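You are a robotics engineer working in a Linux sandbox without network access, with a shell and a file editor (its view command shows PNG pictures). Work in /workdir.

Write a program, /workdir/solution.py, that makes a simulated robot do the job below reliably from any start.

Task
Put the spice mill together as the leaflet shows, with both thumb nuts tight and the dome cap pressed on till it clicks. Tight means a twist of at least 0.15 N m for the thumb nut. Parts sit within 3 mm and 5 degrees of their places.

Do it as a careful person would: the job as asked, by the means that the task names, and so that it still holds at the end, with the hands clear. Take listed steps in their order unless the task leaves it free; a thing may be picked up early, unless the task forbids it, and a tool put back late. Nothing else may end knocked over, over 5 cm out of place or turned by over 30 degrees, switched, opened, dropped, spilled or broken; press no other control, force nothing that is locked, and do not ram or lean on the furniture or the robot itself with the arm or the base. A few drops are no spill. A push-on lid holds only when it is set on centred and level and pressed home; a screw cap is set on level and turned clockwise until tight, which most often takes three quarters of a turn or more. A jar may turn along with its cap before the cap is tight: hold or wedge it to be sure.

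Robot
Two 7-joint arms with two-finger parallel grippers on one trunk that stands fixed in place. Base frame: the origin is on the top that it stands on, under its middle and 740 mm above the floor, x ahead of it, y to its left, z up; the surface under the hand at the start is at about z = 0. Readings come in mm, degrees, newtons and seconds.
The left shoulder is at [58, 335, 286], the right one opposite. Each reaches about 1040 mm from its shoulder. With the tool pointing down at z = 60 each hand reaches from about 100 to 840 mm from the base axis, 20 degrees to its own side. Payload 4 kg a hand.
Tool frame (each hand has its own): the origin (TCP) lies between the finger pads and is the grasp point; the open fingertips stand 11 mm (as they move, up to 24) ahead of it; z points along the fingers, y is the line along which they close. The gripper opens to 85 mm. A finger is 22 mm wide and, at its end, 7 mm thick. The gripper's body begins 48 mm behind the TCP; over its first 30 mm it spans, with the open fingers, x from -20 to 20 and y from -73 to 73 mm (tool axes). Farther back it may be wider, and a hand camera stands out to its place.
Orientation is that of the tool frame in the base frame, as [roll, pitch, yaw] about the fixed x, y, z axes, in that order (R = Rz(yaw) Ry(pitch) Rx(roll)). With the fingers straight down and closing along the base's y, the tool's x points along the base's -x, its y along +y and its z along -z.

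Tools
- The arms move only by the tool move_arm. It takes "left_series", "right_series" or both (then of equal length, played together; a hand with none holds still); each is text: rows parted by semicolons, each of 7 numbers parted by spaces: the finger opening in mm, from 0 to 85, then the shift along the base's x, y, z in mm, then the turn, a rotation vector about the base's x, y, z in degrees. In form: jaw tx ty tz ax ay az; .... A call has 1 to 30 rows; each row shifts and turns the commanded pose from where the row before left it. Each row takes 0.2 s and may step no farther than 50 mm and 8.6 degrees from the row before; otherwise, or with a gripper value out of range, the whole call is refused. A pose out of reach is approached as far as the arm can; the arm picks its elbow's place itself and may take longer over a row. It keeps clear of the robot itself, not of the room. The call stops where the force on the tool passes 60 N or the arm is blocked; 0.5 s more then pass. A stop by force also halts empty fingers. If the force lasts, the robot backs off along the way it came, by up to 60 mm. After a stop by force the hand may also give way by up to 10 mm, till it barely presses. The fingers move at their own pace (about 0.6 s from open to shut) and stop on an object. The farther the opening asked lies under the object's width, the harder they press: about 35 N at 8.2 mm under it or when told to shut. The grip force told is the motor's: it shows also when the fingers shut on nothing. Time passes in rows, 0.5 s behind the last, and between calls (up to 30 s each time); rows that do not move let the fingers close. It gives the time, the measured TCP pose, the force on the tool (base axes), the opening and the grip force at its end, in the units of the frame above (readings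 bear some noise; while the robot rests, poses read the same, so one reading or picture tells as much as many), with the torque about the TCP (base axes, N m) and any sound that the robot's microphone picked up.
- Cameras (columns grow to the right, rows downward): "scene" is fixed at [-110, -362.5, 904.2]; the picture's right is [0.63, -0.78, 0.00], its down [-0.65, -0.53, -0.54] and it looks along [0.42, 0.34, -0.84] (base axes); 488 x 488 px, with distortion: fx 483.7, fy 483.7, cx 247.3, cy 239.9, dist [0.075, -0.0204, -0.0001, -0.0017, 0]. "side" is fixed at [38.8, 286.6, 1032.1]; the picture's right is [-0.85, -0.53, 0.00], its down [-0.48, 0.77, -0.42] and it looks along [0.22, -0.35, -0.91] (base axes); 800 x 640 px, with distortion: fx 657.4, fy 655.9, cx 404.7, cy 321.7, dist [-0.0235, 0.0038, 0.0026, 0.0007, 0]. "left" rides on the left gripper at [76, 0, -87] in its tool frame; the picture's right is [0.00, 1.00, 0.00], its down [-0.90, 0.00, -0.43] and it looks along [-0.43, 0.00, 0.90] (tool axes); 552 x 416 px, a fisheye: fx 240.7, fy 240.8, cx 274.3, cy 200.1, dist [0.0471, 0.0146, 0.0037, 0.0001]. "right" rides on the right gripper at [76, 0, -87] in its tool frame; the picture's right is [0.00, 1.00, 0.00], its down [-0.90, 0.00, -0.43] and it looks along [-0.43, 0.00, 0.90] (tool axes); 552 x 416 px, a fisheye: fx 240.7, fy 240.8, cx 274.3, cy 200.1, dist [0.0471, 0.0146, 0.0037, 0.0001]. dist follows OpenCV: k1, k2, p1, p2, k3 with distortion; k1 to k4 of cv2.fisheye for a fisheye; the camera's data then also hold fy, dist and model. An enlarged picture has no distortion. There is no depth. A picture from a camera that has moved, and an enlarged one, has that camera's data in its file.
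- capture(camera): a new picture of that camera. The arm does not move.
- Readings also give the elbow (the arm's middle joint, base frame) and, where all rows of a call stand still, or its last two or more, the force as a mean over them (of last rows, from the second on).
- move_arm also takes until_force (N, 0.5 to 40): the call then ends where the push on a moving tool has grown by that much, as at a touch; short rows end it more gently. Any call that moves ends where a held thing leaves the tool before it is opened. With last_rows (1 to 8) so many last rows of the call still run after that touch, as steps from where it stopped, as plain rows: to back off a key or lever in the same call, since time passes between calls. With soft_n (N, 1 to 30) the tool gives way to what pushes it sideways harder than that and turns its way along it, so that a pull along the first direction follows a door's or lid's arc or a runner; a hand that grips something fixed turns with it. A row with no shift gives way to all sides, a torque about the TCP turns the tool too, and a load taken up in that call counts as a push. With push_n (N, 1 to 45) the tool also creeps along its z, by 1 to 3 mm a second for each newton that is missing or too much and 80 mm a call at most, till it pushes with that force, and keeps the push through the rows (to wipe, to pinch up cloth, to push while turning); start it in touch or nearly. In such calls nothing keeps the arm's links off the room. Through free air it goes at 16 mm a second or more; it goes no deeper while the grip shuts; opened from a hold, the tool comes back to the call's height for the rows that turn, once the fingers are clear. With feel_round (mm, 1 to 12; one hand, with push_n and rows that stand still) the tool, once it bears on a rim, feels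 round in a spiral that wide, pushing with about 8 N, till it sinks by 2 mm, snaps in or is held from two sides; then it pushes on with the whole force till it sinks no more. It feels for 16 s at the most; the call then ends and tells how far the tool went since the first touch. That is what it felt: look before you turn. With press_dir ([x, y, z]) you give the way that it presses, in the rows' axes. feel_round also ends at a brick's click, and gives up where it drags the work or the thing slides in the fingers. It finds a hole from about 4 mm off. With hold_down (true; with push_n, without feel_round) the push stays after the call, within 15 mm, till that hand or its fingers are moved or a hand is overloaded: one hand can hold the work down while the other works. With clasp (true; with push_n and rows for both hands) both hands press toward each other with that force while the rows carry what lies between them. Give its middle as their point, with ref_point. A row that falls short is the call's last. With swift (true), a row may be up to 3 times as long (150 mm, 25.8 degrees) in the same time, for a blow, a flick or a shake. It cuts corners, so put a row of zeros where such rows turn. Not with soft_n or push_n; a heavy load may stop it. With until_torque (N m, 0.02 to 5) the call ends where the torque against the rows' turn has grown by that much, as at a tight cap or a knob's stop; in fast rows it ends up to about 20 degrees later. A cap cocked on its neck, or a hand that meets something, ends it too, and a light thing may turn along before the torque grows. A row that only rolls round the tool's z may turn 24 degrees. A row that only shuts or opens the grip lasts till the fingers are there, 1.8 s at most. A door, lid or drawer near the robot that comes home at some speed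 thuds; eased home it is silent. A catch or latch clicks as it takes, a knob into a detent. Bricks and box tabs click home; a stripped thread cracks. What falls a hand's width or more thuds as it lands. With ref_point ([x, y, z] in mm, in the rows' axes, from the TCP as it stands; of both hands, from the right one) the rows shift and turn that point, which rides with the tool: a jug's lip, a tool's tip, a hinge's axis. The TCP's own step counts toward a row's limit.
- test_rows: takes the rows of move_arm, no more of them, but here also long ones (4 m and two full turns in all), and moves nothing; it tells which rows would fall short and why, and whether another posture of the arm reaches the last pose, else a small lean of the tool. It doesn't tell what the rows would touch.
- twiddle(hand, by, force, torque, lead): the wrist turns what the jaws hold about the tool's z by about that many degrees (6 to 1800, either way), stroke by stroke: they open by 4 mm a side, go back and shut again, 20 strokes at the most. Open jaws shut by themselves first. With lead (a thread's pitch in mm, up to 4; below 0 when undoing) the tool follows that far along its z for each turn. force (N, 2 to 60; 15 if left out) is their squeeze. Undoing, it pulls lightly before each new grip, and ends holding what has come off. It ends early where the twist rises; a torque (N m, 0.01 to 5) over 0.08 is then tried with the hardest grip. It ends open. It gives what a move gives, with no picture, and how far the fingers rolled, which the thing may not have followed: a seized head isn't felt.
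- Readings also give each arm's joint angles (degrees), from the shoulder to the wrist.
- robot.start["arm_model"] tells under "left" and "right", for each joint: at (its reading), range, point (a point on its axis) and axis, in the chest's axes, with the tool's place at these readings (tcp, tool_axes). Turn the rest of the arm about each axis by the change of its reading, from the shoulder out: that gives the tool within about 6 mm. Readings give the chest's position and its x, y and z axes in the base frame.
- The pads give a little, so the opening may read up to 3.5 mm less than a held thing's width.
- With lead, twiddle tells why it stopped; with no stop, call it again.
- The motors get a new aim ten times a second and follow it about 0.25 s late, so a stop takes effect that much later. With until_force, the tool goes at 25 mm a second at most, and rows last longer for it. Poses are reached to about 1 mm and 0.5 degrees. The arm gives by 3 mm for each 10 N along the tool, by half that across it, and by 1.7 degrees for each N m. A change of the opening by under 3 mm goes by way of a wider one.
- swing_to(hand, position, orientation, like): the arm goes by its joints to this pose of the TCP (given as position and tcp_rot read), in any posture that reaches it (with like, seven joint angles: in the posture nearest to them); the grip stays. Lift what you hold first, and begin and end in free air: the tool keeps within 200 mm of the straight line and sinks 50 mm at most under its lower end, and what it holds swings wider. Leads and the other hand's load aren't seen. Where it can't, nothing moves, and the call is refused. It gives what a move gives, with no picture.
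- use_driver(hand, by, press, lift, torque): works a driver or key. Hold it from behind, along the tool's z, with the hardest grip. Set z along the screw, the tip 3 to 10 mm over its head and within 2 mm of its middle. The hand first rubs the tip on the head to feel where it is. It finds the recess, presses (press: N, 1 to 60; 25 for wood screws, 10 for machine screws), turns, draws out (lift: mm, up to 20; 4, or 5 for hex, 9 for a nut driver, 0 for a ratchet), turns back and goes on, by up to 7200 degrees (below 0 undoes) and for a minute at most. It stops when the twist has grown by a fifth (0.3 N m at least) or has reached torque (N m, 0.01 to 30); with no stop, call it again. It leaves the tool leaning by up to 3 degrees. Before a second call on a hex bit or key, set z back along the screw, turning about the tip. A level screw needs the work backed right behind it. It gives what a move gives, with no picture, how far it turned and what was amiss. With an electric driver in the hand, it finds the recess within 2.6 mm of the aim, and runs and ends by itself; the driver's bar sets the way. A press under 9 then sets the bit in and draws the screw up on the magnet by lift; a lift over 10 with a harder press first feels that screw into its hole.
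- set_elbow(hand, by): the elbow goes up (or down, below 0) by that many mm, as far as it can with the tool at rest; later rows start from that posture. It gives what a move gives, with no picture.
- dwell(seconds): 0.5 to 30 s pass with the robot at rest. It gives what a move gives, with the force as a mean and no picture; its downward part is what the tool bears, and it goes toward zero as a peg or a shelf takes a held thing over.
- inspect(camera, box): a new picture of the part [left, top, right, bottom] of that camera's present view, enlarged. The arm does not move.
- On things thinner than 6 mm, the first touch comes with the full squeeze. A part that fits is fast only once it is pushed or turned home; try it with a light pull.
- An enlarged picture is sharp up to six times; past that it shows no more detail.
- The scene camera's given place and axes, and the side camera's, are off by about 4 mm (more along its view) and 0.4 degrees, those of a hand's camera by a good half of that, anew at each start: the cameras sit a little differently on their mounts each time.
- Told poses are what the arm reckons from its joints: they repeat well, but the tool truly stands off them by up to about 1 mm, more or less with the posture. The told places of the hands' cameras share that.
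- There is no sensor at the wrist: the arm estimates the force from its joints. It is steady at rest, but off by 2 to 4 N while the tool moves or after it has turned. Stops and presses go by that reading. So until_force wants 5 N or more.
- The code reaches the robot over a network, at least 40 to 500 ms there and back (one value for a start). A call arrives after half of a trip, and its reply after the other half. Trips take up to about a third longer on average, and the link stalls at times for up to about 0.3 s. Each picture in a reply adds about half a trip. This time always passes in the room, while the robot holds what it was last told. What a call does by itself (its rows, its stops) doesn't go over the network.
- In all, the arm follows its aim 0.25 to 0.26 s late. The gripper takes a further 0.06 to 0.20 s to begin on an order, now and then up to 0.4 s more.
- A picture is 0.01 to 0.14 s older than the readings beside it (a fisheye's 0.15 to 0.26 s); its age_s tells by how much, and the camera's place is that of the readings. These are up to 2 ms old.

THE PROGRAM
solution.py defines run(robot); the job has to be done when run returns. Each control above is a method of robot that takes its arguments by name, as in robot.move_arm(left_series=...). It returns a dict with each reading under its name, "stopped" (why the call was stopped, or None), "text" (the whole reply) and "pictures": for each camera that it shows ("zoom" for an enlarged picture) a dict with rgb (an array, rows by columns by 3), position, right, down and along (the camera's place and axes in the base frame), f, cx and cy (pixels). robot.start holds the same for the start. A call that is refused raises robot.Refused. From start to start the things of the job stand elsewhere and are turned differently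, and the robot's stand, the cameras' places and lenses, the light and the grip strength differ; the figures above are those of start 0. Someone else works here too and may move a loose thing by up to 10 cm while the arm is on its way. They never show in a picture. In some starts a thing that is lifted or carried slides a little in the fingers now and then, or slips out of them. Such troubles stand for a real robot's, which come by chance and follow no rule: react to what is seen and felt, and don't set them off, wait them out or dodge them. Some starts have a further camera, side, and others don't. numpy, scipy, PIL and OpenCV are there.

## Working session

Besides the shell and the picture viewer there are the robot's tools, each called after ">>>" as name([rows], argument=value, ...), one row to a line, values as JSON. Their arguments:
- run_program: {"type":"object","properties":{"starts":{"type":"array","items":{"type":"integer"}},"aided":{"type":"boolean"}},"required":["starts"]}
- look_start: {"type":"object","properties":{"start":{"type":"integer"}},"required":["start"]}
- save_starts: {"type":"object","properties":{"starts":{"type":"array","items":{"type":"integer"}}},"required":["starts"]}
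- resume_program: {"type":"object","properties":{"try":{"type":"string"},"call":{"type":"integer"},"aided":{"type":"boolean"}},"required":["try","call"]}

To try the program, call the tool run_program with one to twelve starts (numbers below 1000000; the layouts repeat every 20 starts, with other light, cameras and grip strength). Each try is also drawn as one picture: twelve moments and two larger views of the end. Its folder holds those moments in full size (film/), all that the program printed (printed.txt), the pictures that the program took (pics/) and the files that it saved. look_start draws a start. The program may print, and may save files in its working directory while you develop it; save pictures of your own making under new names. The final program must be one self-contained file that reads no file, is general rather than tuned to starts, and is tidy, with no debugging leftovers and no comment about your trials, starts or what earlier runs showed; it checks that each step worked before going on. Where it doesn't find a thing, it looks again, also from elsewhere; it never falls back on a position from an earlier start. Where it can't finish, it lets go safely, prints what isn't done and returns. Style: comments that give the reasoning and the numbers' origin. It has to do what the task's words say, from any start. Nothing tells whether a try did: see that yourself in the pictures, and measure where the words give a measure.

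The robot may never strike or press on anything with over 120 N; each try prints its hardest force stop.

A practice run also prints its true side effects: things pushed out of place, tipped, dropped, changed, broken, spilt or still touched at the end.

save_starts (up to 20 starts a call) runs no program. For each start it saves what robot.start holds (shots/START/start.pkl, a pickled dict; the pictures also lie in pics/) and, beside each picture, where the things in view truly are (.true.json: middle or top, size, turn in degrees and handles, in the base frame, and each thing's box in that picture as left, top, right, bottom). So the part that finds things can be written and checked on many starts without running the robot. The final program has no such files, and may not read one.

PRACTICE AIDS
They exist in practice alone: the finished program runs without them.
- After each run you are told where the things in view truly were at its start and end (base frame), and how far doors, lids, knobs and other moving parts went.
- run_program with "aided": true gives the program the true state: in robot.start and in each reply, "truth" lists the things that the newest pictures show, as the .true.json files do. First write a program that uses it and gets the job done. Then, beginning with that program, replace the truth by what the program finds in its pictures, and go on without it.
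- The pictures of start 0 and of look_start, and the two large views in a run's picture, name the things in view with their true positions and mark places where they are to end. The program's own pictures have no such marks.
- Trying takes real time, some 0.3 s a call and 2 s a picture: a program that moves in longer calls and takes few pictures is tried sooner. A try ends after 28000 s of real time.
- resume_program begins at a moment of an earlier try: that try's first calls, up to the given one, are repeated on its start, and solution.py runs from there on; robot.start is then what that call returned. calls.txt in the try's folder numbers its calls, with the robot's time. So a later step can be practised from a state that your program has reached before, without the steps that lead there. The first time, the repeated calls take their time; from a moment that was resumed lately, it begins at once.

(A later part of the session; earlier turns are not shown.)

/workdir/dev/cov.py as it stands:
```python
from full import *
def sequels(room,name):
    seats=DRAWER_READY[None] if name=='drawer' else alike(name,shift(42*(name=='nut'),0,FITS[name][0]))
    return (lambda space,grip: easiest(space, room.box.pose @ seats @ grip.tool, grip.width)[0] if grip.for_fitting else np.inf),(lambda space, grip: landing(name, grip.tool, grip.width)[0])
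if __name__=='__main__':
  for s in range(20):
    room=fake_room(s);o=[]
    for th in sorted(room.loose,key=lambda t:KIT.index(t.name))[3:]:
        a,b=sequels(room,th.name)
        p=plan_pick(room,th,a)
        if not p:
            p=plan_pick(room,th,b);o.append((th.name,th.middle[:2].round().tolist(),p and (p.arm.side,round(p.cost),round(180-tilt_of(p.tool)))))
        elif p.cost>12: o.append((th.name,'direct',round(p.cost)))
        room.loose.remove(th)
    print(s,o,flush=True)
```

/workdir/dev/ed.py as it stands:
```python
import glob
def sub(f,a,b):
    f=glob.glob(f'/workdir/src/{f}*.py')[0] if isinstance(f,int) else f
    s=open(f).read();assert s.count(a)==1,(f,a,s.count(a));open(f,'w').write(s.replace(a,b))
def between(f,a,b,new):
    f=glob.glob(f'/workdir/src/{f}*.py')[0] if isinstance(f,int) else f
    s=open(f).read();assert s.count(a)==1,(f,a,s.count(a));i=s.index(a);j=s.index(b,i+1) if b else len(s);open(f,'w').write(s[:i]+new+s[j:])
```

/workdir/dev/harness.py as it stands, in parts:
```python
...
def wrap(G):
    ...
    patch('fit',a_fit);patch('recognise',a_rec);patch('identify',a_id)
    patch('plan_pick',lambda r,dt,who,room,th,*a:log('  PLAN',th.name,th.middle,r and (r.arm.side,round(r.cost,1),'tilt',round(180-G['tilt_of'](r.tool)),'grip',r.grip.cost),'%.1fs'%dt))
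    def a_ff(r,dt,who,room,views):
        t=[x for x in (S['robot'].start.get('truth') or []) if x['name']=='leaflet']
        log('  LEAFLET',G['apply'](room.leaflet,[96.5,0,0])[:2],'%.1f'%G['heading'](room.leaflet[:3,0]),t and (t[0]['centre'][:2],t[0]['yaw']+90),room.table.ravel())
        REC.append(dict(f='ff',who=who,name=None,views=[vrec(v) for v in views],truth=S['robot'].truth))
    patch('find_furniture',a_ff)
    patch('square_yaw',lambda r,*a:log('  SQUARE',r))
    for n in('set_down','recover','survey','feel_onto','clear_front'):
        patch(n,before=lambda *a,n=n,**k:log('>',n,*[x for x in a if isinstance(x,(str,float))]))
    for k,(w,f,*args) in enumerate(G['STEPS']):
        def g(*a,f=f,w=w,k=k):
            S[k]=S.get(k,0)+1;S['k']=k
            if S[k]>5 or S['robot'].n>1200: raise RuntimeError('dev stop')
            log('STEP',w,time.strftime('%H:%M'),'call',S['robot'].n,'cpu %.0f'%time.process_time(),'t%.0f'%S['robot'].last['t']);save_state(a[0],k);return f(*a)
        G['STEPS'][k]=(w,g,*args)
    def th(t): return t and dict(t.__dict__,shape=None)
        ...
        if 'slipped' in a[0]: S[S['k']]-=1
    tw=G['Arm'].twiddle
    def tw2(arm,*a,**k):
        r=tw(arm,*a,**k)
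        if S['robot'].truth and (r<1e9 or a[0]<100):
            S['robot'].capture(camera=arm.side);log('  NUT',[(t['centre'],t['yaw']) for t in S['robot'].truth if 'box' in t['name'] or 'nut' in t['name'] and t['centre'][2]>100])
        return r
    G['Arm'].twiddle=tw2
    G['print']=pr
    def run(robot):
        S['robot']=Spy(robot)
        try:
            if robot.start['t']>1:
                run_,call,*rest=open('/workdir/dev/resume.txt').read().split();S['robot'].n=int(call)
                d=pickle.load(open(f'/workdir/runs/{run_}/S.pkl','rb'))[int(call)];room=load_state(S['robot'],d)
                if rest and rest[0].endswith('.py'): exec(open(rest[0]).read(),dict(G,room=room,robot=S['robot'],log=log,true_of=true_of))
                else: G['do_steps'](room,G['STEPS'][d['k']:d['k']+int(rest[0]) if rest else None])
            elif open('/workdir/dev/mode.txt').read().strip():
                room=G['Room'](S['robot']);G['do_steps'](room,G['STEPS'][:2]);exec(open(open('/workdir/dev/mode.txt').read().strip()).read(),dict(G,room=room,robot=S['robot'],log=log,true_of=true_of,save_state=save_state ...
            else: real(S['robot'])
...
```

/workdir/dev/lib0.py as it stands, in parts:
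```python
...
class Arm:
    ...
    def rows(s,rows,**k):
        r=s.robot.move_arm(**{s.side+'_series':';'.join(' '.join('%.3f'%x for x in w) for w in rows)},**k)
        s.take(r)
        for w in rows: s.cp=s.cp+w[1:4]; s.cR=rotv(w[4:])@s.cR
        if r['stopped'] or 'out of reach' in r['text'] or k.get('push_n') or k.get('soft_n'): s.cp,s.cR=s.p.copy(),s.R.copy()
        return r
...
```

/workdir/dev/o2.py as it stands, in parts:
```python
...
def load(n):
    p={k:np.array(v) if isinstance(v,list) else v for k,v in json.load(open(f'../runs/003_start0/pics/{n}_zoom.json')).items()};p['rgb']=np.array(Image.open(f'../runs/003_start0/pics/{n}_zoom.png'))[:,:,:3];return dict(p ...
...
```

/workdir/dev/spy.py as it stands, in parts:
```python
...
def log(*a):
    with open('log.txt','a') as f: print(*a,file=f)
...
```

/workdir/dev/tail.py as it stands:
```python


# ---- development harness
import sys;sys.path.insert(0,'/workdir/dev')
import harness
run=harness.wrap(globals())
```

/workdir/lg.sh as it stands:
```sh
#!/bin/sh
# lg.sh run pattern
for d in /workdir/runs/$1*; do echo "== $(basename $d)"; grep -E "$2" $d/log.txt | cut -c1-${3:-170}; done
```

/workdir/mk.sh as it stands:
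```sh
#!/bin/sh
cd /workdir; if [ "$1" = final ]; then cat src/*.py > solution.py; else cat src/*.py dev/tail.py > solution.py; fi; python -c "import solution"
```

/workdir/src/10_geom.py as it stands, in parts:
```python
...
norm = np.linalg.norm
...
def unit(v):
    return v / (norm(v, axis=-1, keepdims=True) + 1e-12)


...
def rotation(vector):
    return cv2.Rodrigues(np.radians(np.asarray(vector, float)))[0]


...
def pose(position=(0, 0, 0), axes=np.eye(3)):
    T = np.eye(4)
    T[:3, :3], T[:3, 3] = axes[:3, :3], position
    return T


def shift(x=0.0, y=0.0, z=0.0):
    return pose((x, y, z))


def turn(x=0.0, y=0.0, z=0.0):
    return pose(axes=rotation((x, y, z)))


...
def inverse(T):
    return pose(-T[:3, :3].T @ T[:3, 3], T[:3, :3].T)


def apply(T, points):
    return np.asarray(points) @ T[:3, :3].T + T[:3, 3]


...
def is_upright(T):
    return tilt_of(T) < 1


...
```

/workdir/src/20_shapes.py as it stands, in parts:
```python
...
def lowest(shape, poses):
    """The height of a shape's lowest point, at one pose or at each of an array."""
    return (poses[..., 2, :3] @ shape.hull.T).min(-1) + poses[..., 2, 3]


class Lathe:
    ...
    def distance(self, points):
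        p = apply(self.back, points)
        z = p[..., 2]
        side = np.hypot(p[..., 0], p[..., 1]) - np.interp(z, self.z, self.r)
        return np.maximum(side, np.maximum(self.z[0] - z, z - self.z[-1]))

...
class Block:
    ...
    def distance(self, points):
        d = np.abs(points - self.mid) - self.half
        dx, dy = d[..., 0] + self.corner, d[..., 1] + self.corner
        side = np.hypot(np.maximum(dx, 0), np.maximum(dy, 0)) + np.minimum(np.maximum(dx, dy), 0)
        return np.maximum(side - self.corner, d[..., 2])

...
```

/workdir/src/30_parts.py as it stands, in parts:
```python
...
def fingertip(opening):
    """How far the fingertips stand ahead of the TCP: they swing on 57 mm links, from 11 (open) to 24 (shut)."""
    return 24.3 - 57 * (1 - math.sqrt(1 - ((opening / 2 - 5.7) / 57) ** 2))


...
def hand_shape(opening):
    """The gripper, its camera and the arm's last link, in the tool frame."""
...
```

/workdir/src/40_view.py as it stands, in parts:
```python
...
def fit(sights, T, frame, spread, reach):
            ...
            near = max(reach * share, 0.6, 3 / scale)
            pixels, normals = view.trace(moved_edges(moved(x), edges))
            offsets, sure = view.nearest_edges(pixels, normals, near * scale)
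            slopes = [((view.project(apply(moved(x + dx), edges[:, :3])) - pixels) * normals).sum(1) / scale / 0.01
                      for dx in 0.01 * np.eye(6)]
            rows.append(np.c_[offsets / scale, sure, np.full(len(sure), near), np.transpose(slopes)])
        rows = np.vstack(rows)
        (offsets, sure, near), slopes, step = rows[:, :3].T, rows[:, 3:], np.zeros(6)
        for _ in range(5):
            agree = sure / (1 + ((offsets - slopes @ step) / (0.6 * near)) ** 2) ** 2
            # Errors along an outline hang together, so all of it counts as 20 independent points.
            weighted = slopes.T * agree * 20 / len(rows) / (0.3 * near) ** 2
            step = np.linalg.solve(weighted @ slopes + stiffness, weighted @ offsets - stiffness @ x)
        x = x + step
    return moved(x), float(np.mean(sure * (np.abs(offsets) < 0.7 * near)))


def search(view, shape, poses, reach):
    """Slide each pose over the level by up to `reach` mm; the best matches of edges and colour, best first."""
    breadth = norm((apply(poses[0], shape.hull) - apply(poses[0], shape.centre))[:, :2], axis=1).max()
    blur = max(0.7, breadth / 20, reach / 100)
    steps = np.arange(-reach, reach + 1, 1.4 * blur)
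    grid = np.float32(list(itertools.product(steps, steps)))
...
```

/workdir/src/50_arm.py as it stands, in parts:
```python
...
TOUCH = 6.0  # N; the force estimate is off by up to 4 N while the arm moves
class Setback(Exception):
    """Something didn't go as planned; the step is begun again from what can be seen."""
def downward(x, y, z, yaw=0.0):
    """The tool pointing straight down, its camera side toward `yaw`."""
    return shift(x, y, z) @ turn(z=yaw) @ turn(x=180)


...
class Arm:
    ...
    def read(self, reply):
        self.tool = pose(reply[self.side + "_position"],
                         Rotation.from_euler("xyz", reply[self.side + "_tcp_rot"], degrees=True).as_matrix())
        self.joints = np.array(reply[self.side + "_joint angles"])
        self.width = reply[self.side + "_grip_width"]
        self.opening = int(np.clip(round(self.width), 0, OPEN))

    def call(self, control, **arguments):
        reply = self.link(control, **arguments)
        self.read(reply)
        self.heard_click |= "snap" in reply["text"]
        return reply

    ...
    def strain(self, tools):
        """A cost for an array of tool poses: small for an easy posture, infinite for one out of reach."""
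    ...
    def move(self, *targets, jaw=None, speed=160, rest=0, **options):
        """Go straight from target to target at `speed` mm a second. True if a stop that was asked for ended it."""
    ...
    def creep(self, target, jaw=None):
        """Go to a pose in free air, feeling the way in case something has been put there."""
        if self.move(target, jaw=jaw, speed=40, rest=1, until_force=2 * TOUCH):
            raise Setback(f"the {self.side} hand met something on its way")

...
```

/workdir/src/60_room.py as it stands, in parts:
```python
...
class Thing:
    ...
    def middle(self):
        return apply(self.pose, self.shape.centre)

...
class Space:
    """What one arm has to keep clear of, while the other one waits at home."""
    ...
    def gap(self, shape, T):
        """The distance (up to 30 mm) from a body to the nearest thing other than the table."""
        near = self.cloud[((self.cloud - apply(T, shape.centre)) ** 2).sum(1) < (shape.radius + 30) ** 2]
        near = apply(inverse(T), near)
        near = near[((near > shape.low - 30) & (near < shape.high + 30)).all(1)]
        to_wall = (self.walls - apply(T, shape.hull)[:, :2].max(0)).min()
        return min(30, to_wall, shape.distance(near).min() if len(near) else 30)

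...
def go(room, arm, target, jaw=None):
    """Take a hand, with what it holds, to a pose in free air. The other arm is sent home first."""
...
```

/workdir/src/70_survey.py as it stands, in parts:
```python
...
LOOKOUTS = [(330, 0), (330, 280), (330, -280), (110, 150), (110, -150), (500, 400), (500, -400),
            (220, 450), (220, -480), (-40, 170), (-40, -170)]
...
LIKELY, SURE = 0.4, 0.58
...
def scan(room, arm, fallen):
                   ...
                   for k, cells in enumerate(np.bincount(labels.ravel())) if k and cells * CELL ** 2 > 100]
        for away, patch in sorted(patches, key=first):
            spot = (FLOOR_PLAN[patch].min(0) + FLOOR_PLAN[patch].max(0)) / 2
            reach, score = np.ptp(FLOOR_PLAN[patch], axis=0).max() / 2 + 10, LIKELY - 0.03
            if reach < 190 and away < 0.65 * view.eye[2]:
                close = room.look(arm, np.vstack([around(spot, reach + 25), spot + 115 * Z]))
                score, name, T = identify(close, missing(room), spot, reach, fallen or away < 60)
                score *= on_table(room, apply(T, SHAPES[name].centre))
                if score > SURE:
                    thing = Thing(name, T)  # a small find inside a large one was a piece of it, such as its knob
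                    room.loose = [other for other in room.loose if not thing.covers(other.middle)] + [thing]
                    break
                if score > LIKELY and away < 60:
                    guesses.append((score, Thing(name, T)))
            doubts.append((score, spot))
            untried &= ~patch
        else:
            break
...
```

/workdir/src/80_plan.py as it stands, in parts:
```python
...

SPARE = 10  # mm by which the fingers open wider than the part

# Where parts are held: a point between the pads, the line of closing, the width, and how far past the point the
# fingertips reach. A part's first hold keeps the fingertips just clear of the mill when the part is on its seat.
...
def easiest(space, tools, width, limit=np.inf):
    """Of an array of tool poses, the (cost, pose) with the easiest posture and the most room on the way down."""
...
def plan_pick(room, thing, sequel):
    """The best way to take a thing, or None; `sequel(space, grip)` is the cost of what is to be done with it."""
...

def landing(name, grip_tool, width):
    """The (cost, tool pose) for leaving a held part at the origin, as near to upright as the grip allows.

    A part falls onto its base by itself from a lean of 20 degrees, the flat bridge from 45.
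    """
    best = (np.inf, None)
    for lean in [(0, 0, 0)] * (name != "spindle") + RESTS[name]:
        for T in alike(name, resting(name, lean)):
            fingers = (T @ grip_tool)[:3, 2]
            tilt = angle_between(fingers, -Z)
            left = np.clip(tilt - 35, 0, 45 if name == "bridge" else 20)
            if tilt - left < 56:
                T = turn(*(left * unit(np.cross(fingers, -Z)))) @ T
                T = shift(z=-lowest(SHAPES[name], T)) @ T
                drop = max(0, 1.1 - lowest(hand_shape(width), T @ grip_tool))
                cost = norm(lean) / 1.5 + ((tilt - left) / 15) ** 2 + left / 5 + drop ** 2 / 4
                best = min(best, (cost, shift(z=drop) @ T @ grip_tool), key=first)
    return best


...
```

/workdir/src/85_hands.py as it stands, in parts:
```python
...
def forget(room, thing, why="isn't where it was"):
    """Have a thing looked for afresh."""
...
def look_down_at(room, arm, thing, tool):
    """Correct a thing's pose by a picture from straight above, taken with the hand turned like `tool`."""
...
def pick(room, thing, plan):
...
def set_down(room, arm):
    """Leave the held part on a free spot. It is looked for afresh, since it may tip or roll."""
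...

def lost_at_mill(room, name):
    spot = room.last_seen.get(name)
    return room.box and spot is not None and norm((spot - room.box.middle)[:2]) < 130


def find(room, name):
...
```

```bash
cd /workdir/dev; python - <<'E'
from ed import *
sub(70,'''                if score > SURE:
                    thing =''','''                if score > SURE and (is_upright(T) or away < 130):  # from afar, the open drawer looks upside down
                    thing =''')
sub(80,'''def landing(name''','''def plan_push(room, thing):
    """A stroke of the shut fingers that slides a thing into the open: (arm, first tool pose, shift), or None."""
    spaces, hand = [Space(room, arm, [thing]) for arm in room.arms], hand_shape(0)
    points, strokes = apply(thing.pose, thing.shape.cloud), []
    for angle in range(0, 360, 15):
        way = rotation(angle * Z) @ X
        gaps = [spaces[0].gap(thing.shape, pose(far * way) @ thing.pose) for far in np.linspace(0, PUSH, 6)]
        if min(gaps) > min(gaps[0], 1) - 3:  # it may graze what it lies against
            strokes.append((norm(thing.middle[:2] + PUSH * way[:2] - LOOKOUTS[0]) / 4 - gaps[-1], angle, way))
    for _, angle, way in sorted(strokes, key=first):
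        frame = shift(*thing.middle[:2], points[:, 2].min()) @ turn(z=angle)
        along, across, _ = apply(inverse(frame), points).T
        options = []
        for back, aside, roll, pitch, yaw in itertools.product(
                (16, 36), (0, -6, 6), (0, -20, 20, -40, 40), (0, -20, 20, -40), range(0, 360, 90)):
            T = frame @ shift(along[np.abs(across) < 18].min() - back, aside) @ turn(roll, pitch)
            T = T @ downward(0, 0, fingertip(0), yaw)
            T = shift(z=frame[2, 3] + 2 - lowest(hand, T)) @ T
            options += [(space.arm.strain(T) + back / 10 + abs(aside), space, T, PUSH + back - 9) for space in spaces]
        for cost, space, T, length in sorted(options, key=first):
            if (cost < np.inf and hand.distance(apply(inverse(T), points)).min() > 2
                    and all(space.gap(hand, pose(far * way) @ T) > 1 for far in np.linspace(0, length, 5))
                    and all(easiest(space, (pose(far * way) @ T)[None], 0)[0] < np.inf for far in (0, length))):
                return space.arm, T, length * way
    return None


def landing(name''')
sub(80,'''wider than the part
''','''wider than the part
PUSH = 45  # mm by which a part that can't be gripped is slid along: room for a finger and its knuckle
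''')
sub(85,'''def lost_at_mill(''','''def push_into_open(room, thing):
    """For a part that can't be gripped where it lies. Pushed or not, it is then looked for afresh."""
    if plan := plan_push(room, thing):
        (arm, tool, stroke), before = plan, thing.middle
        look_down_at(room, arm, thing, tool)
        tool = shift(*(thing.middle - before)[:2]) @ tool
        go(room, arm, shift(z=60) @ tool, jaw=0)
        arm.creep(tool)
        arm.move(pose(stroke) @ tool, speed=20, rest=1, until_force=2 * TOUCH)
        arm.move(pose(-5 * unit(stroke)) @ arm.aim, pose(60 * Z - 5 * unit(stroke)) @ arm.aim, speed=60)
    forget(room, thing, "couldn't be gripped where it lay")


def lost_at_mill(''')
between(85,'''    for _ in range(5):
        thing = find''',None,'''    for _ in range(5):
        thing = find(room, name)
        find(room, "box")
        if plan := plan_pick(room, thing, fitting):
            return pick(room, thing, plan)
        if plan := plan_pick(room, thing, lambda space, grip: landing(name, grip.tool, grip.width)[0]):
            set_down(room, pick(room, thing, plan))
        else:
            room.failed_picks.clear()
            push_into_open(room, thing)
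    raise Setback(f"the {name} can't be gripped so that it goes onto the mill")


''')
E
(timeout 550 python cov3.py 1 > /tmp/c1.txt &) ; timeout 550 python cov3.py 2 | grep -v '\[\]'; sleep 15; grep -v '\[\]' /tmp/c1.txt
```

```text
('cap', (90, 0, 0)) 4 ['leaf+']
('cap', (125, 0, 0)) 1 ['box+']
('cap', (180, 0, 0)) 1 ['col']
('crank', (-82, 0, 0)) 4 ['box', 'leaf+']
('crank', (0, 0, 0)) 2 ['col+']
('drawer', (0, -90, 0)) 3 ['box+', 'box+']
('nut', (40, 0, 0)) 2 ['crank+', 'box+']
('nut', (90, 0, 0)) 4 ['col']
('nut', (180, 0, 0)) 4 ['box+']
('spindle', (96.5, 0, 0)) 4 ['hopper+']
('bridge', (90, 0, 0)) 4 ['leaf+', 'holder+']
('cap', (125, 0, 0)) 2 ['leaf+', 'box']
('collar', (90, 0, 0)) 2 ['col']
('crank', (82, 0, 0)) 4 ['cap+']
('drawer', (0, 90, 0)) 1 ['cap+']
('hopper', (90, 0, 0)) 1 ['col+']
('nut', (40, 0, 0)) 4 ['box+', 'crank+', 'crank+']
('nut', (180, 0, 0)) 4 ['box+', 'trunk+']
('spindle', (88, 0, 0)) 2 ['col+']
('spindle', (96.5, 0, 0)) 3 ['box+']
```

```bash
cd /workdir/dev; cat > inject.py <<'E'
# dev only: let go of parts at random moments of their first carry
def install(G,S,log,p,skip_tighten=True,calls=1100):
    import numpy as np
    Arm=G['Arm'];call=Arm.call;done=set();R={}
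    def call2(arm,control,**k):
        rng=R.setdefault('r',np.random.default_rng(int(abs(arm.mount[0,3])*1e5)))
        if 'b' not in R: R['b']=1;arm.link.calls_left=min(arm.link.calls_left,calls)
        if arm.load and control=='move_arm':
            if not hasattr(arm.load,'fuse'):
                arm.load.fuse=int(rng.uniform(2,32)) if S['k'] not in done and rng.uniform()<p else 1e9;done.add(S['k'])
            key=arm.side+'_series';rows=k[key].split('; ');f=arm.load.fuse
            if 'until_force' in k and len(rows)<=f: arm.load.fuse=f=1e9 if f>1e8 else max(0,len(rows)-2)
            if f<len(rows):
                w=min(85,arm.load.width+10)
                k2={key:'; '.join(rows[:max(0,f-1)]+[f'{w} '+r.split(' ',1)[1] for r in rows[max(0,f-1):f+2]])}
                log('INJECT',arm.load.name);call(arm,control,**k2)
                r=call(arm,control,**{key:'0 0 0 30 0 0 0; 0 0 0 0 0 0 0; 0 0 0 0 0 0 0' if arm.tool[2,3]>110 else f'{w} 0 0 40 0 0 0; {w} 0 0 30 0 0 0; {w} 0 0 0 0 0 0; 0 0 0 0 0 0 0; 0 0 0 0 0 0 0'})
                return dict(r,stopped='the held thing left the tool')
            arm.load.fuse-=len(rows)
        return call(arm,control,**k)
    Arm.call=call2
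    if skip_tighten:
        for k,st in enumerate(G['STEPS']):
            if st[0].startswith('tighten'): G['STEPS'][k]=(st[0],lambda *a:None,*st[2:])
E
python - <<'E'
from ed import *
sub('/workdir/dev/harness.py',"    G['print']=pr\n","    G['print']=pr\n    if (cfg:=open('/workdir/dev/inject.txt').read().split()):\n        import inject;inject.install(G,S,log,float(cfg[0]))\n")
sub('/workdir/dev/harness.py',"'feel_onto','clear_front'):","'feel_onto','clear_front','push_into_open','search_mill'):")
sub('/workdir/dev/harness.py',"if S[k]>5 or","if S[k]>6 or")
E
echo 0.75 > inject.txt; cd ..; ./mk.sh; free -m
```

```text
               total        used        free      shared  buff/cache   available
Mem:            3984         410        3376          13         437        3574
Swap:              0           0           0
```

>>> run_program(starts=[16,2,18,19,27,12,13,4], aided=true)

```text
start 16: the program ran to its end; ended at 1205 s after 588 calls; force stops 0; side effects: none; picture: runs/039_start16/film.png
truly, at the start (base frame, mm): wooden mill box middle [362.0, 80.0, 62.0], turned 149.0 degrees; little mill drawer middle [418.0, -177.0, 18.0], turned 1.0 degrees; grinding ring middle [203.0, 219.0, 10.0], turned -152.0 degrees; grinding spindle middle [472.0, 312.0, 54.0], turned -169.0 degrees; brass hopper middle [232.0, 466.0, 22.0], turned -132.0 degrees; bearing bridge middle [296.0, 319.0, 5.0], turned 104.0 degrees; steel collar middle [203.0, -286.0, 11.0], turned -180.0 degrees; mill crank middle [257.0, -236.0, 19.0], turned 171.0 degrees; thumb nut middle [428.0, -290.0, 7.0], turned 129.0 degrees; thumb nut middle [117.0, -141.0, 7.0], turned 163.0 degrees; dome cap middle [332.0, -316.0, 9.0], turned 80.0 degrees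; spindle holder middle [390.0, 250.0, 8.0], turned -90.0 degrees; leaflet middle [616.0, 84.0, 133.0], turned -90.0 degrees
truly, at the end (base frame, mm): wooden mill box middle [358.0, 61.0, 62.0], turned 139.0 degrees; little mill drawer middle [371.0, 76.0, 30.0], turned 139.0 degrees; grinding ring middle [358.0, 61.0, 62.0], turned -105.0 degrees; grinding spindle middle [358.0, 61.0, 100.0], turned 48.0 degrees; brass hopper middle [359.0, 61.0, 82.0], turned 163.0 degrees; bearing bridge middle [358.0, 61.0, 110.0], turned -41.0 degrees; steel collar middle [358.0, 61.0, 125.0], turned -155.0 degrees; mill crank middle [332.0, 84.0, 154.0], turned 138.0 degrees; thumb nut middle [389.0, 34.0, 126.0], turned 145.0 degrees; thumb nut middle [326.0, 89.0, 126.0], turned -94.0 degrees; dome cap middle [357.0, 62.0, 155.0], turned 132.0 degrees; spindle holder middle [390.0, 250.0, 8.0], turned -90.0 degrees
Trying to put the drawer in: the drawer slipped out of the fingers.
Trying to fit the grinding ring: the ring slipped out of the fingers.
Trying to fit the spindle: the spindle slipped out of the fingers.
Trying to fit the spindle: the left arm has no way there.
Trying to fit the hopper: the hopper slipped out of the fingers.
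Trying to fit the bridge: the bridge slipped out of the fingers.
Trying to put the first thumb nut on: the nut slipped out of the fingers.
Trying to put the second thumb nut on: the nut slipped out of the fingers.
Trying to fit the collar: the collar slipped out of the fingers.
Trying to put the dome cap on: the cap slipped out of the fingers.
The mill is put together.

start 2: the program ran to its end; ended at 380 s after 157 calls; force stops 0; side effects: none; picture: runs/039_start2/film.png
truly, at the start (base frame, mm): wooden mill box middle [210.0, -109.0, 62.0], turned -88.0 degrees; little mill drawer middle [382.0, -91.0, 18.0], turned -44.0 degrees; grinding ring middle [337.0, 227.0, 10.0], turned -73.0 degrees; grinding spindle middle [455.0, 216.0, 54.0], turned -27.0 degrees; brass hopper middle [290.0, 339.0, 22.0], turned 91.0 degrees; bearing bridge middle [227.0, 40.0, 5.0], turned -54.0 degrees; steel collar middle [349.0, -185.0, 11.0], turned -47.0 degrees; mill crank middle [346.0, 60.0, 19.0], turned 131.0 degrees; thumb nut middle [97.0, -235.0, 7.0], turned 84.0 degrees; thumb nut middle [249.0, -278.0, 7.0], turned 82.0 degrees; dome cap middle [179.0, -284.0, 9.0], turned -179.0 degrees; leaflet middle [629.0, -10.0, 133.0], turned -90.0 degrees; spindle holder middle [390.0, 150.0, 8.0], turned -90.0 degrees
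truly, at the end (base frame, mm): wooden mill box middle [210.0, -109.0, 62.0], turned -88.0 degrees; little mill drawer middle [53.0, -134.0, 29.0], turned -49.0 degrees; grinding ring middle [337.0, 227.0, 10.0], turned -73.0 degrees; grinding spindle middle [455.0, 216.0, 54.0], turned -27.0 degrees; brass hopper middle [290.0, 339.0, 22.0], turned 91.0 degrees; bearing bridge middle [227.0, 40.0, 5.0], turned -54.0 degrees; steel collar middle [349.0, -185.0, 11.0], turned -47.0 degrees; mill crank middle [346.0, 60.0, 19.0], turned 131.0 degrees; thumb nut middle [97.0, -235.0, 7.0], turned 84.0 degrees; thumb nut middle [249.0, -278.0, 7.0], turned 82.0 degrees; dome cap middle [179.0, -284.0, 9.0], turned -179.0 degrees
Trying to put the drawer in: the drawer slipped out of the fingers.
Trying to put the drawer in: the drawer couldn't be gripped where it lay.
Trying to put the drawer in: the drawer was in the fingers' way.
Trying to put the drawer in: the drawer was in the fingers' way.
Trying to put the drawer in: the drawer couldn't be gripped where it lay.
Trying to put the drawer in: the drawer couldn't be gripped where it lay.
Trying to put the drawer in: the drawer was in the fingers' way.

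start 18: the program ran to its end; ended at 1427 s after 704 calls; force stops 0; side effects: none; picture: runs/039_start18/film.png
truly, at the start (base frame, mm): wooden mill box middle [377.0, 104.0, 62.0], turned -90.0 degrees; little mill drawer middle [145.0, -178.0, 18.0], turned -108.0 degrees; grinding ring middle [288.0, 302.0, 10.0], turned 0.0 degrees; grinding spindle middle [384.0, 208.0, 54.0], turned -108.0 degrees; brass hopper middle [252.0, 221.0, 22.0], turned -117.0 degrees; bearing bridge middle [523.0, 443.0, 5.0], turned -28.0 degrees; steel collar middle [477.0, 110.0, 11.0], turned -148.0 degrees; mill crank middle [170.0, -2.0, 19.0], turned -165.0 degrees; thumb nut middle [127.0, -64.0, 7.0], turned -172.0 degrees; thumb nut middle [338.0, -213.0, 7.0], turned -101.0 degrees; dome cap middle [457.0, 1.0, 9.0], turned 125.0 degrees; leaflet middle [616.0, 109.0, 133.0], turned -88.0 degrees; spindle holder middle [390.0, 300.0, 8.0], turned -90.0 degrees
truly, at the end (base frame, mm): wooden mill box middle [374.0, 100.0, 62.0], turned -89.0 degrees; little mill drawer middle [355.0, 99.0, 30.0], turned -89.0 degrees; grinding ring middle [374.0, 100.0, 62.0], turned -14.0 degrees; grinding spindle middle [375.0, 100.0, 100.0], turned -89.0 degrees; brass hopper middle [373.0, 101.0, 82.0], turned -134.0 degrees; bearing bridge middle [374.0, 100.0, 110.0], turned 91.0 degrees; steel collar middle [375.0, 100.0, 125.0], turned 175.0 degrees; mill crank middle [375.0, 65.0, 154.0], turned -89.0 degrees; thumb nut middle [373.0, 142.0, 126.0], turned -171.0 degrees; thumb nut middle [375.0, 58.0, 126.0], turned 9.0 degrees; dome cap middle [375.0, 99.0, 155.0], turned -81.0 degrees; spindle holder middle [390.0, 300.0, 8.0], turned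 -90.0 degrees
Trying to fit the grinding ring: the ring slipped out of the fingers.
Trying to fit the hopper: the hopper slipped out of the fingers.
Trying to fit the bridge: the bridge slipped out of the fingers.
Trying to put the first thumb nut on: the nut slipped out of the fingers.
Trying to put the second thumb nut on: the nut slipped out of the fingers.
Trying to put the second thumb nut on: the nut slipped out of the fingers.
Trying to fit the collar: the collar slipped out of the fingers.
Trying to fit the collar: the collar doesn't go onto its seat.
Trying to put the dome cap on: the cap slipped out of the fingers.
The mill is put together.

start 19: the program ran to its end; ended at 1337 s after 553 calls; force stops 0; side effects: none; picture: runs/039_start19/film.png
truly, at the start (base frame, mm): wooden mill box middle [365.0, 21.0, 62.0], turned -98.0 degrees; little mill drawer middle [373.0, -173.0, 18.0], turned -159.0 degrees; grinding ring middle [136.0, 12.0, 10.0], turned 141.0 degrees; grinding spindle middle [473.0, 112.0, 54.0], turned 152.0 degrees; brass hopper middle [271.0, 282.0, 22.0], turned -175.0 degrees; bearing bridge middle [461.0, 3.0, 5.0], turned 88.0 degrees; steel collar middle [220.0, -96.0, 11.0], turned -32.0 degrees; mill crank middle [221.0, 54.0, 19.0], turned -73.0 degrees; thumb nut middle [393.0, -311.0, 7.0], turned -152.0 degrees; thumb nut middle [209.0, -255.0, 7.0], turned 33.0 degrees; dome cap middle [190.0, -151.0, 9.0], turned 31.0 degrees; spindle holder middle [390.0, 150.0, 8.0], turned -90.0 degrees; leaflet middle [616.0, -49.0, 133.0], turned -88.0 degrees
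truly, at the end (base frame, mm): wooden mill box middle [354.0, 17.0, 62.0], turned -146.0 degrees; little mill drawer middle [344.0, 34.0, 30.0], turned -146.0 degrees; grinding ring middle [354.0, 17.0, 62.0], turned 156.0 degrees; grinding spindle middle [338.0, 9.0, 102.0], turned 150.0 degrees; brass hopper middle [271.0, 282.0, 22.0], turned -175.0 degrees; bearing bridge middle [461.0, 3.0, 5.0], turned 88.0 degrees; steel collar middle [220.0, -96.0, 11.0], turned -32.0 degrees; mill crank middle [221.0, 54.0, 19.0], turned -73.0 degrees; thumb nut middle [393.0, -311.0, 7.0], turned -152.0 degrees; thumb nut middle [209.0, -255.0, 7.0], turned 33.0 degrees; dome cap middle [190.0, -151.0, 9.0], turned 31.0 degrees
Trying to put the drawer in: the box isn't where it was.
Trying to fit the grinding ring: the ring slipped out of the fingers.
Trying to fit the spindle: the spindle slipped out of the fingers.
Trying to fit the spindle: the box isn't where it was.
Trying to fit the spindle: the spindle isn't on its seat.
Trying to fit the spindle: the spindle is nowhere to be seen.
Trying to fit the spindle: the spindle is nowhere to be seen.
Trying to fit the spindle: the spindle is nowhere to be seen.
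Trying to fit the spindle: the spindle is nowhere to be seen.

start 27: the program ran to its end; ended at 723 s after 319 calls; force stops 0; side effects: none; picture: runs/039_start27/film.png
truly, at the start (base frame, mm): wooden mill box middle [297.0, 27.0, 62.0], turned 8.0 degrees; little mill drawer middle [291.0, -133.0, 18.0], turned -88.0 degrees; grinding ring middle [117.0, 224.0, 10.0], turned -24.0 degrees; grinding spindle middle [242.0, 134.0, 54.0], turned 151.0 degrees; brass hopper middle [265.0, 252.0, 22.0], turned 76.0 degrees; bearing bridge middle [534.0, 270.0, 5.0], turned -156.0 degrees; steel collar middle [408.0, -71.0, 11.0], turned 77.0 degrees; mill crank middle [451.0, -146.0, 19.0], turned -121.0 degrees; thumb nut middle [431.0, -424.0, 7.0], turned 111.0 degrees; thumb nut middle [317.0, -235.0, 7.0], turned 154.0 degrees; dome cap middle [224.0, -229.0, 9.0], turned 95.0 degrees; leaflet middle [608.0, -24.0, 133.0], turned -87.0 degrees; spindle holder middle [390.0, 150.0, 8.0], turned -90.0 degrees
truly, at the end (base frame, mm): wooden mill box middle [297.0, 28.0, 62.0], turned 8.0 degrees; little mill drawer middle [300.0, 9.0, 30.0], turned 8.0 degrees; grinding ring middle [346.0, 182.0, 18.0], turned 117.0 degrees; grinding spindle middle [242.0, 134.0, 54.0], turned 151.0 degrees; brass hopper middle [265.0, 252.0, 22.0], turned 76.0 degrees; bearing bridge middle [534.0, 270.0, 5.0], turned -156.0 degrees; steel collar middle [408.0, -71.0, 11.0], turned 77.0 degrees; mill crank middle [451.0, -146.0, 19.0], turned -121.0 degrees; thumb nut middle [431.0, -424.0, 7.0], turned 111.0 degrees; thumb nut middle [317.0, -235.0, 7.0], turned 154.0 degrees; dome cap middle [224.0, -229.0, 9.0], turned 95.0 degrees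; spindle holder middle [390.0, 150.0, 8.0], turned -90.0 degrees; leaflet middle [608.0, -24.0, 133.0], turned -87.0 degrees
Trying to fit the grinding ring: the ring slipped out of the fingers.
Trying to fit the grinding ring: the ring slipped out of the fingers.
Trying to fit the grinding ring: the ring is nowhere to be seen.
Trying to fit the grinding ring: the ring is nowhere to be seen.
Trying to fit the grinding ring: the ring isn't where it was.
Trying to fit the grinding ring: the ring wasn't between the fingers.
Trying to fit the grinding ring: the ring isn't where it was.
Trying to fit the grinding ring: the ring isn't where it was.

start 12: the program ran to its end; ended at 1778 s after 756 calls; force stops 0; side effects: none; picture: runs/039_start12/film.png
truly, at the start (base frame, mm): wooden mill box middle [368.0, 27.0, 62.0], turned -90.0 degrees; little mill drawer middle [181.0, 35.0, 18.0], turned -160.0 degrees; grinding ring middle [247.0, 367.0, 10.0], turned -101.0 degrees; grinding spindle middle [141.0, 164.0, 54.0], turned 44.0 degrees; brass hopper middle [436.0, 306.0, 22.0], turned 108.0 degrees; bearing bridge middle [243.0, 138.0, 5.0], turned -14.0 degrees; steel collar middle [266.0, -90.0, 11.0], turned 165.0 degrees; mill crank middle [469.0, 79.0, 19.0], turned -89.0 degrees; thumb nut middle [183.0, -314.0, 7.0], turned -175.0 degrees; thumb nut middle [375.0, -274.0, 7.0], turned -57.0 degrees; dome cap middle [316.0, -320.0, 9.0], turned 127.0 degrees; leaflet middle [625.0, 53.0, 133.0], turned -90.0 degrees; spindle holder middle [390.0, 200.0, 8.0], turned -90.0 degrees
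truly, at the end (base frame, mm): wooden mill box middle [368.0, 28.0, 62.0], turned -90.0 degrees; little mill drawer middle [349.0, 29.0, 30.0], turned -90.0 degrees; grinding ring middle [368.0, 29.0, 62.0], turned -108.0 degrees; grinding spindle middle [367.0, 28.0, 100.0], turned -180.0 degrees; brass hopper middle [369.0, 29.0, 82.0], turned 59.0 degrees; bearing bridge middle [368.0, 29.0, 110.0], turned 89.0 degrees; steel collar middle [367.0, 28.0, 125.0], turned 30.0 degrees; mill crank middle [367.0, -7.0, 154.0], turned -91.0 degrees; thumb nut middle [368.0, 70.0, 126.0], turned 131.0 degrees; thumb nut middle [368.0, -14.0, 126.0], turned -117.0 degrees; dome cap middle [367.0, 27.0, 155.0], turned -170.0 degrees
Trying to put the drawer in: the drawer slipped out of the fingers.
Trying to fit the grinding ring: the ring slipped out of the fingers.
Trying to fit the grinding ring: the ring isn't where it was.
Trying to fit the spindle: the spindle slipped out of the fingers.
Trying to fit the bridge: the bridge slipped out of the fingers.
Trying to put the first thumb nut on: the nut slipped out of the fingers.
Trying to put the second thumb nut on: the nut is nowhere to be seen.
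Trying to put the second thumb nut on: the nut is nowhere to be seen.
Trying to fit the collar: the collar slipped out of the fingers.
Trying to fit the crank: the crank slipped out of the fingers.
Trying to fit the crank: the crank was in the fingers' way.
Trying to put the dome cap on: the cap slipped out of the fingers.
The mill is put together.

start 13: the program ran to its end; ended at 1179 s after 533 calls; force stops 0; side effects: none; picture: runs/039_start13/film.png
truly, at the start (base frame, mm): wooden mill box middle [404.0, 132.0, 62.0], turned 15.0 degrees; little mill drawer middle [352.0, -45.0, 18.0], turned 110.0 degrees; grinding ring middle [477.0, 250.0, 10.0], turned -147.0 degrees; grinding spindle middle [210.0, 262.0, 54.0], turned 25.0 degrees; brass hopper middle [261.0, 335.0, 22.0], turned 83.0 degrees; bearing bridge middle [386.0, 334.0, 5.0], turned 179.0 degrees; steel collar middle [337.0, -160.0, 11.0], turned -154.0 degrees; mill crank middle [434.0, -201.0, 19.0], turned 30.0 degrees; thumb nut middle [197.0, -144.0, 7.0], turned -79.0 degrees; thumb nut middle [62.0, -238.0, 7.0], turned -85.0 degrees; dome cap middle [323.0, -268.0, 9.0], turned -19.0 degrees; leaflet middle [626.0, 93.0, 133.0], turned -90.0 degrees; spindle holder middle [390.0, 250.0, 8.0], turned -90.0 degrees
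truly, at the end (base frame, mm): wooden mill box middle [403.0, 132.0, 62.0], turned 14.0 degrees; little mill drawer middle [408.0, 113.0, 30.0], turned 14.0 degrees; grinding ring middle [404.0, 132.0, 62.0], turned -166.0 degrees; grinding spindle middle [403.0, 132.0, 100.0], turned 14.0 degrees; brass hopper middle [404.0, 131.0, 82.0], turned 177.0 degrees; bearing bridge middle [403.0, 132.0, 110.0], turned 15.0 degrees; steel collar middle [403.0, 132.0, 125.0], turned -64.0 degrees; mill crank middle [437.0, 141.0, 154.0], turned 15.0 degrees; thumb nut middle [444.0, 142.0, 126.0], turned -35.0 degrees; thumb nut middle [363.0, 121.0, 126.0], turned -140.0 degrees; dome cap middle [404.0, 132.0, 155.0], turned 73.0 degrees; spindle holder middle [390.0, 250.0, 8.0], turned -90.0 degrees
Trying to put the drawer in: the drawer slipped out of the fingers.
Trying to fit the grinding ring: the ring slipped out of the fingers.
Trying to fit the spindle: the spindle slipped out of the fingers.
Trying to fit the hopper: the hopper slipped out of the fingers.
Trying to fit the bridge: the bridge slipped out of the fingers.
Trying to put the first thumb nut on: the nut slipped out of the fingers.
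Trying to put the second thumb nut on: the nut slipped out of the fingers.
Trying to fit the collar: the collar slipped out of the fingers.
Trying to fit the crank: the crank slipped out of the fingers.
Trying to put the dome cap on: the cap slipped out of the fingers.
The mill is put together.

start 4: the program ran to its end; ended at 1000 s after 476 calls; force stops 0; side effects: mill bridge is still touched; picture: runs/039_start4/film.png
truly, at the start (base frame, mm): wooden mill box middle [335.0, 0.0, 62.0], turned -86.0 degrees; little mill drawer middle [198.0, -143.0, 18.0], turned 133.0 degrees; grinding ring middle [393.0, 228.0, 10.0], turned 175.0 degrees; grinding spindle middle [286.0, 104.0, 15.0], turned -178.0 degrees; brass hopper middle [121.0, 48.0, 22.0], turned -7.0 degrees; bearing bridge middle [359.0, 280.0, 5.0], turned -178.0 degrees; steel collar middle [194.0, -15.0, 11.0], turned 29.0 degrees; mill crank middle [363.0, -176.0, 19.0], turned 24.0 degrees; thumb nut middle [437.0, -28.0, 7.0], turned 94.0 degrees; thumb nut middle [235.0, -325.0, 7.0], turned 18.0 degrees; dome cap middle [375.0, -122.0, 9.0], turned 180.0 degrees; leaflet middle [579.0, -10.0, 133.0], turned -90.0 degrees; spindle holder middle [262.0, 190.0, 8.0], turned -86.0 degrees
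truly, at the end (base frame, mm): wooden mill box middle [335.0, -29.0, 62.0], turned -70.0 degrees; little mill drawer middle [316.0, -35.0, 30.0], turned -70.0 degrees; grinding ring middle [334.0, -28.0, 62.0], turned 174.0 degrees; grinding spindle middle [334.0, -28.0, 100.0], turned -158.0 degrees; brass hopper middle [335.0, -28.0, 82.0], turned -7.0 degrees; bearing bridge middle [391.0, 450.0, 387.0], turned -160.0 degrees; steel collar middle [194.0, -15.0, 11.0], turned 29.0 degrees; mill crank middle [363.0, -176.0, 19.0], turned 24.0 degrees; thumb nut middle [437.0, -28.0, 7.0], turned 94.0 degrees; thumb nut middle [235.0, -325.0, 7.0], turned 18.0 degrees; dome cap middle [375.0, -122.0, 9.0], turned 180.0 degrees
Trying to fit the spindle: the spindle slipped out of the fingers.
Trying to fit the bridge: the bridge slipped out of the fingers.
Trying to fit the bridge: the bridge can't be gripped so that it goes onto the mill.
Trying to fit the bridge: the bridge can't be gripped so that it goes onto the mill.
Trying to fit the bridge: the left arm has no way there.
Trying to fit the bridge: the left arm has no way there.
Trying to fit the bridge: the left arm has no way there.
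Trying to fit the bridge: the left arm has no way there.
Trying to fit the bridge: the left arm has no way there.
Trying to fit the bridge: the left arm has no way there.
Trying to fit the bridge: the left arm has no way there.
Trying to let go: the left arm has no way there.
Trying to let go: the left arm has no way there.
Trying to let go: the left arm has no way there.
Trying to let go: the left arm has no way there.
Trying to let go: the left arm has no way there.
Trying to let go: the left arm has no way there.
Trying to let go: the left arm has no way there.
Trying to let go: the left arm has no way there.
Trying to let go: the left arm has no way there.
Trying to let go: the left arm has no way there.
Not done: fit the bridge, put the first thumb nut on, tighten the first thumb nut, put the second thumb nut on, tighten the second thumb nut, fit the collar, fit the crank, put the dome cap on, press the dome cap home
```

```bash
cd /workdir; ./lg.sh 039 "^INJECT|^PRINT|^CRASH|^> push|^END|^FINAL" 110 | grep -v slipped | sed 's/PRINT Trying to//' | uniq -c | cut -c5-
```

```text
  1 == 039_start12
  1 INJECT drawer
  1 INJECT ring
  1  fit the grinding ring: the ring isn't where it was.
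  1 INJECT spindle
  1 INJECT bridge
  1 INJECT nut
  2  put the second thumb nut on: the nut is nowhere to be seen.
  1 INJECT collar
  1 INJECT crank
  1  fit the crank: the crank was in the fingers' way.
  1 INJECT cap
  1 PRINT The mill is put together.
  1 FINAL [('drawer', [-1, -19, 30], 0, 0), ('ring', [-1, 0, 62], -18, 0), ('spindle', [0, -1, 100], -90, 1), ('ho
  1 END cpu 170 rss 277
  1 == 039_start13
  1 INJECT drawer
  1 INJECT ring
  1 INJECT spindle
  1 INJECT hopper
  1 INJECT bridge
  2 INJECT nut
  1 INJECT collar
  1 INJECT crank
  1 INJECT cap
  1 PRINT The mill is put together.
  1 FINAL [('drawer', [0, -20, 30], 0, 0), ('ring', [1, 0, 62], -180, 0), ('spindle', [0, 0, 100], 0, 1), ('hopper
  1 END cpu 82 rss 268
  1 == 039_start16
  1 INJECT drawer
  1 INJECT ring
  1 INJECT spindle
  1  fit the spindle: the left arm has no way there.
  1 INJECT hopper
  1 INJECT bridge
  2 INJECT nut
  1 INJECT collar
  1 INJECT cap
  1 PRINT The mill is put together.
  1 FINAL [('drawer', [0, -20, 30], 0, 0), ('ring', [0, 0, 62], 116, 0), ('spindle', [0, 0, 100], -91, 1), ('hoppe
  1 END cpu 107 rss 276
  1 == 039_start18
  1 INJECT ring
  1 INJECT bridge
  2 INJECT nut
  1 INJECT collar
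  1  fit the collar: the collar doesn't go onto its seat.
  1 INJECT cap
  1 PRINT The mill is put together.
  1 FINAL [('drawer', [1, -19, 30], 0, 0), ('ring', [0, 0, 62], 75, 0), ('spindle', [0, 1, 100], 0, 0), ('hopper',
  1 END cpu 107 rss 274
  1 == 039_start19
  1  put the drawer in: the box isn't where it was.
  1 INJECT ring
  1 INJECT spindle
  1  fit the spindle: the box isn't where it was.
  1  fit the spindle: the spindle isn't on its seat.
  4  fit the spindle: the spindle is nowhere to be seen.
  1 CRASH Traceback (most recent call last):
  1 FINAL [('drawer', [-1, -20, 30], 0, 0), ('ring', [0, 0, 62], -58, 0), ('spindle', [18, -2, 102], -64, 22), ('h
  1 END cpu 138 rss 265
  1 == 039_start2
  1 INJECT drawer
  1 > push_into_open
  1  put the drawer in: the drawer couldn't be gripped where it lay.
  2  put the drawer in: the drawer was in the fingers' way.
  1 > push_into_open
  1  put the drawer in: the drawer couldn't be gripped where it lay.
  1 > push_into_open
  1  put the drawer in: the drawer couldn't be gripped where it lay.
  1  put the drawer in: the drawer was in the fingers' way.
  1 CRASH Traceback (most recent call last):
  1 FINAL [('drawer', [20, -158, 29], 39, 90), ('ring', [-331, 139, 10], 15, 0), ('spindle', [-316, 256, 54], 61, 
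  1 END cpu 48 rss 245
  1 == 039_start27
  1 INJECT ring
  2  fit the grinding ring: the ring is nowhere to be seen.
  1  fit the grinding ring: the ring isn't where it was.
  1  fit the grinding ring: the ring wasn't between the fingers.
  2  fit the grinding ring: the ring isn't where it was.
  1 CRASH Traceback (most recent call last):
  1 FINAL [('drawer', [0, -19, 30], 0, 0), ('ring', [70, 146, 18], 109, 26), ('spindle', [-40, 113, 54], 143, 0), 
  1 END cpu 74 rss 258
  1 == 039_start4
  1 INJECT spindle
  1 INJECT bridge
  2  fit the bridge: the bridge can't be gripped so that it goes onto the mill.
  7  fit the bridge: the left arm has no way there.
 10  let go: the left arm has no way there.
  1 PRINT Not done: fit the bridge, put the first thumb nut on, tighten the first thumb nut, put the second thumb 
  1 FINAL [('drawer', [-1, -20, 30], 0, 0), ('ring', [-1, -1, 62], -116, 0), ('spindle', [-1, -1, 100], -88, 0), (
  1 END cpu 75 rss 267
```

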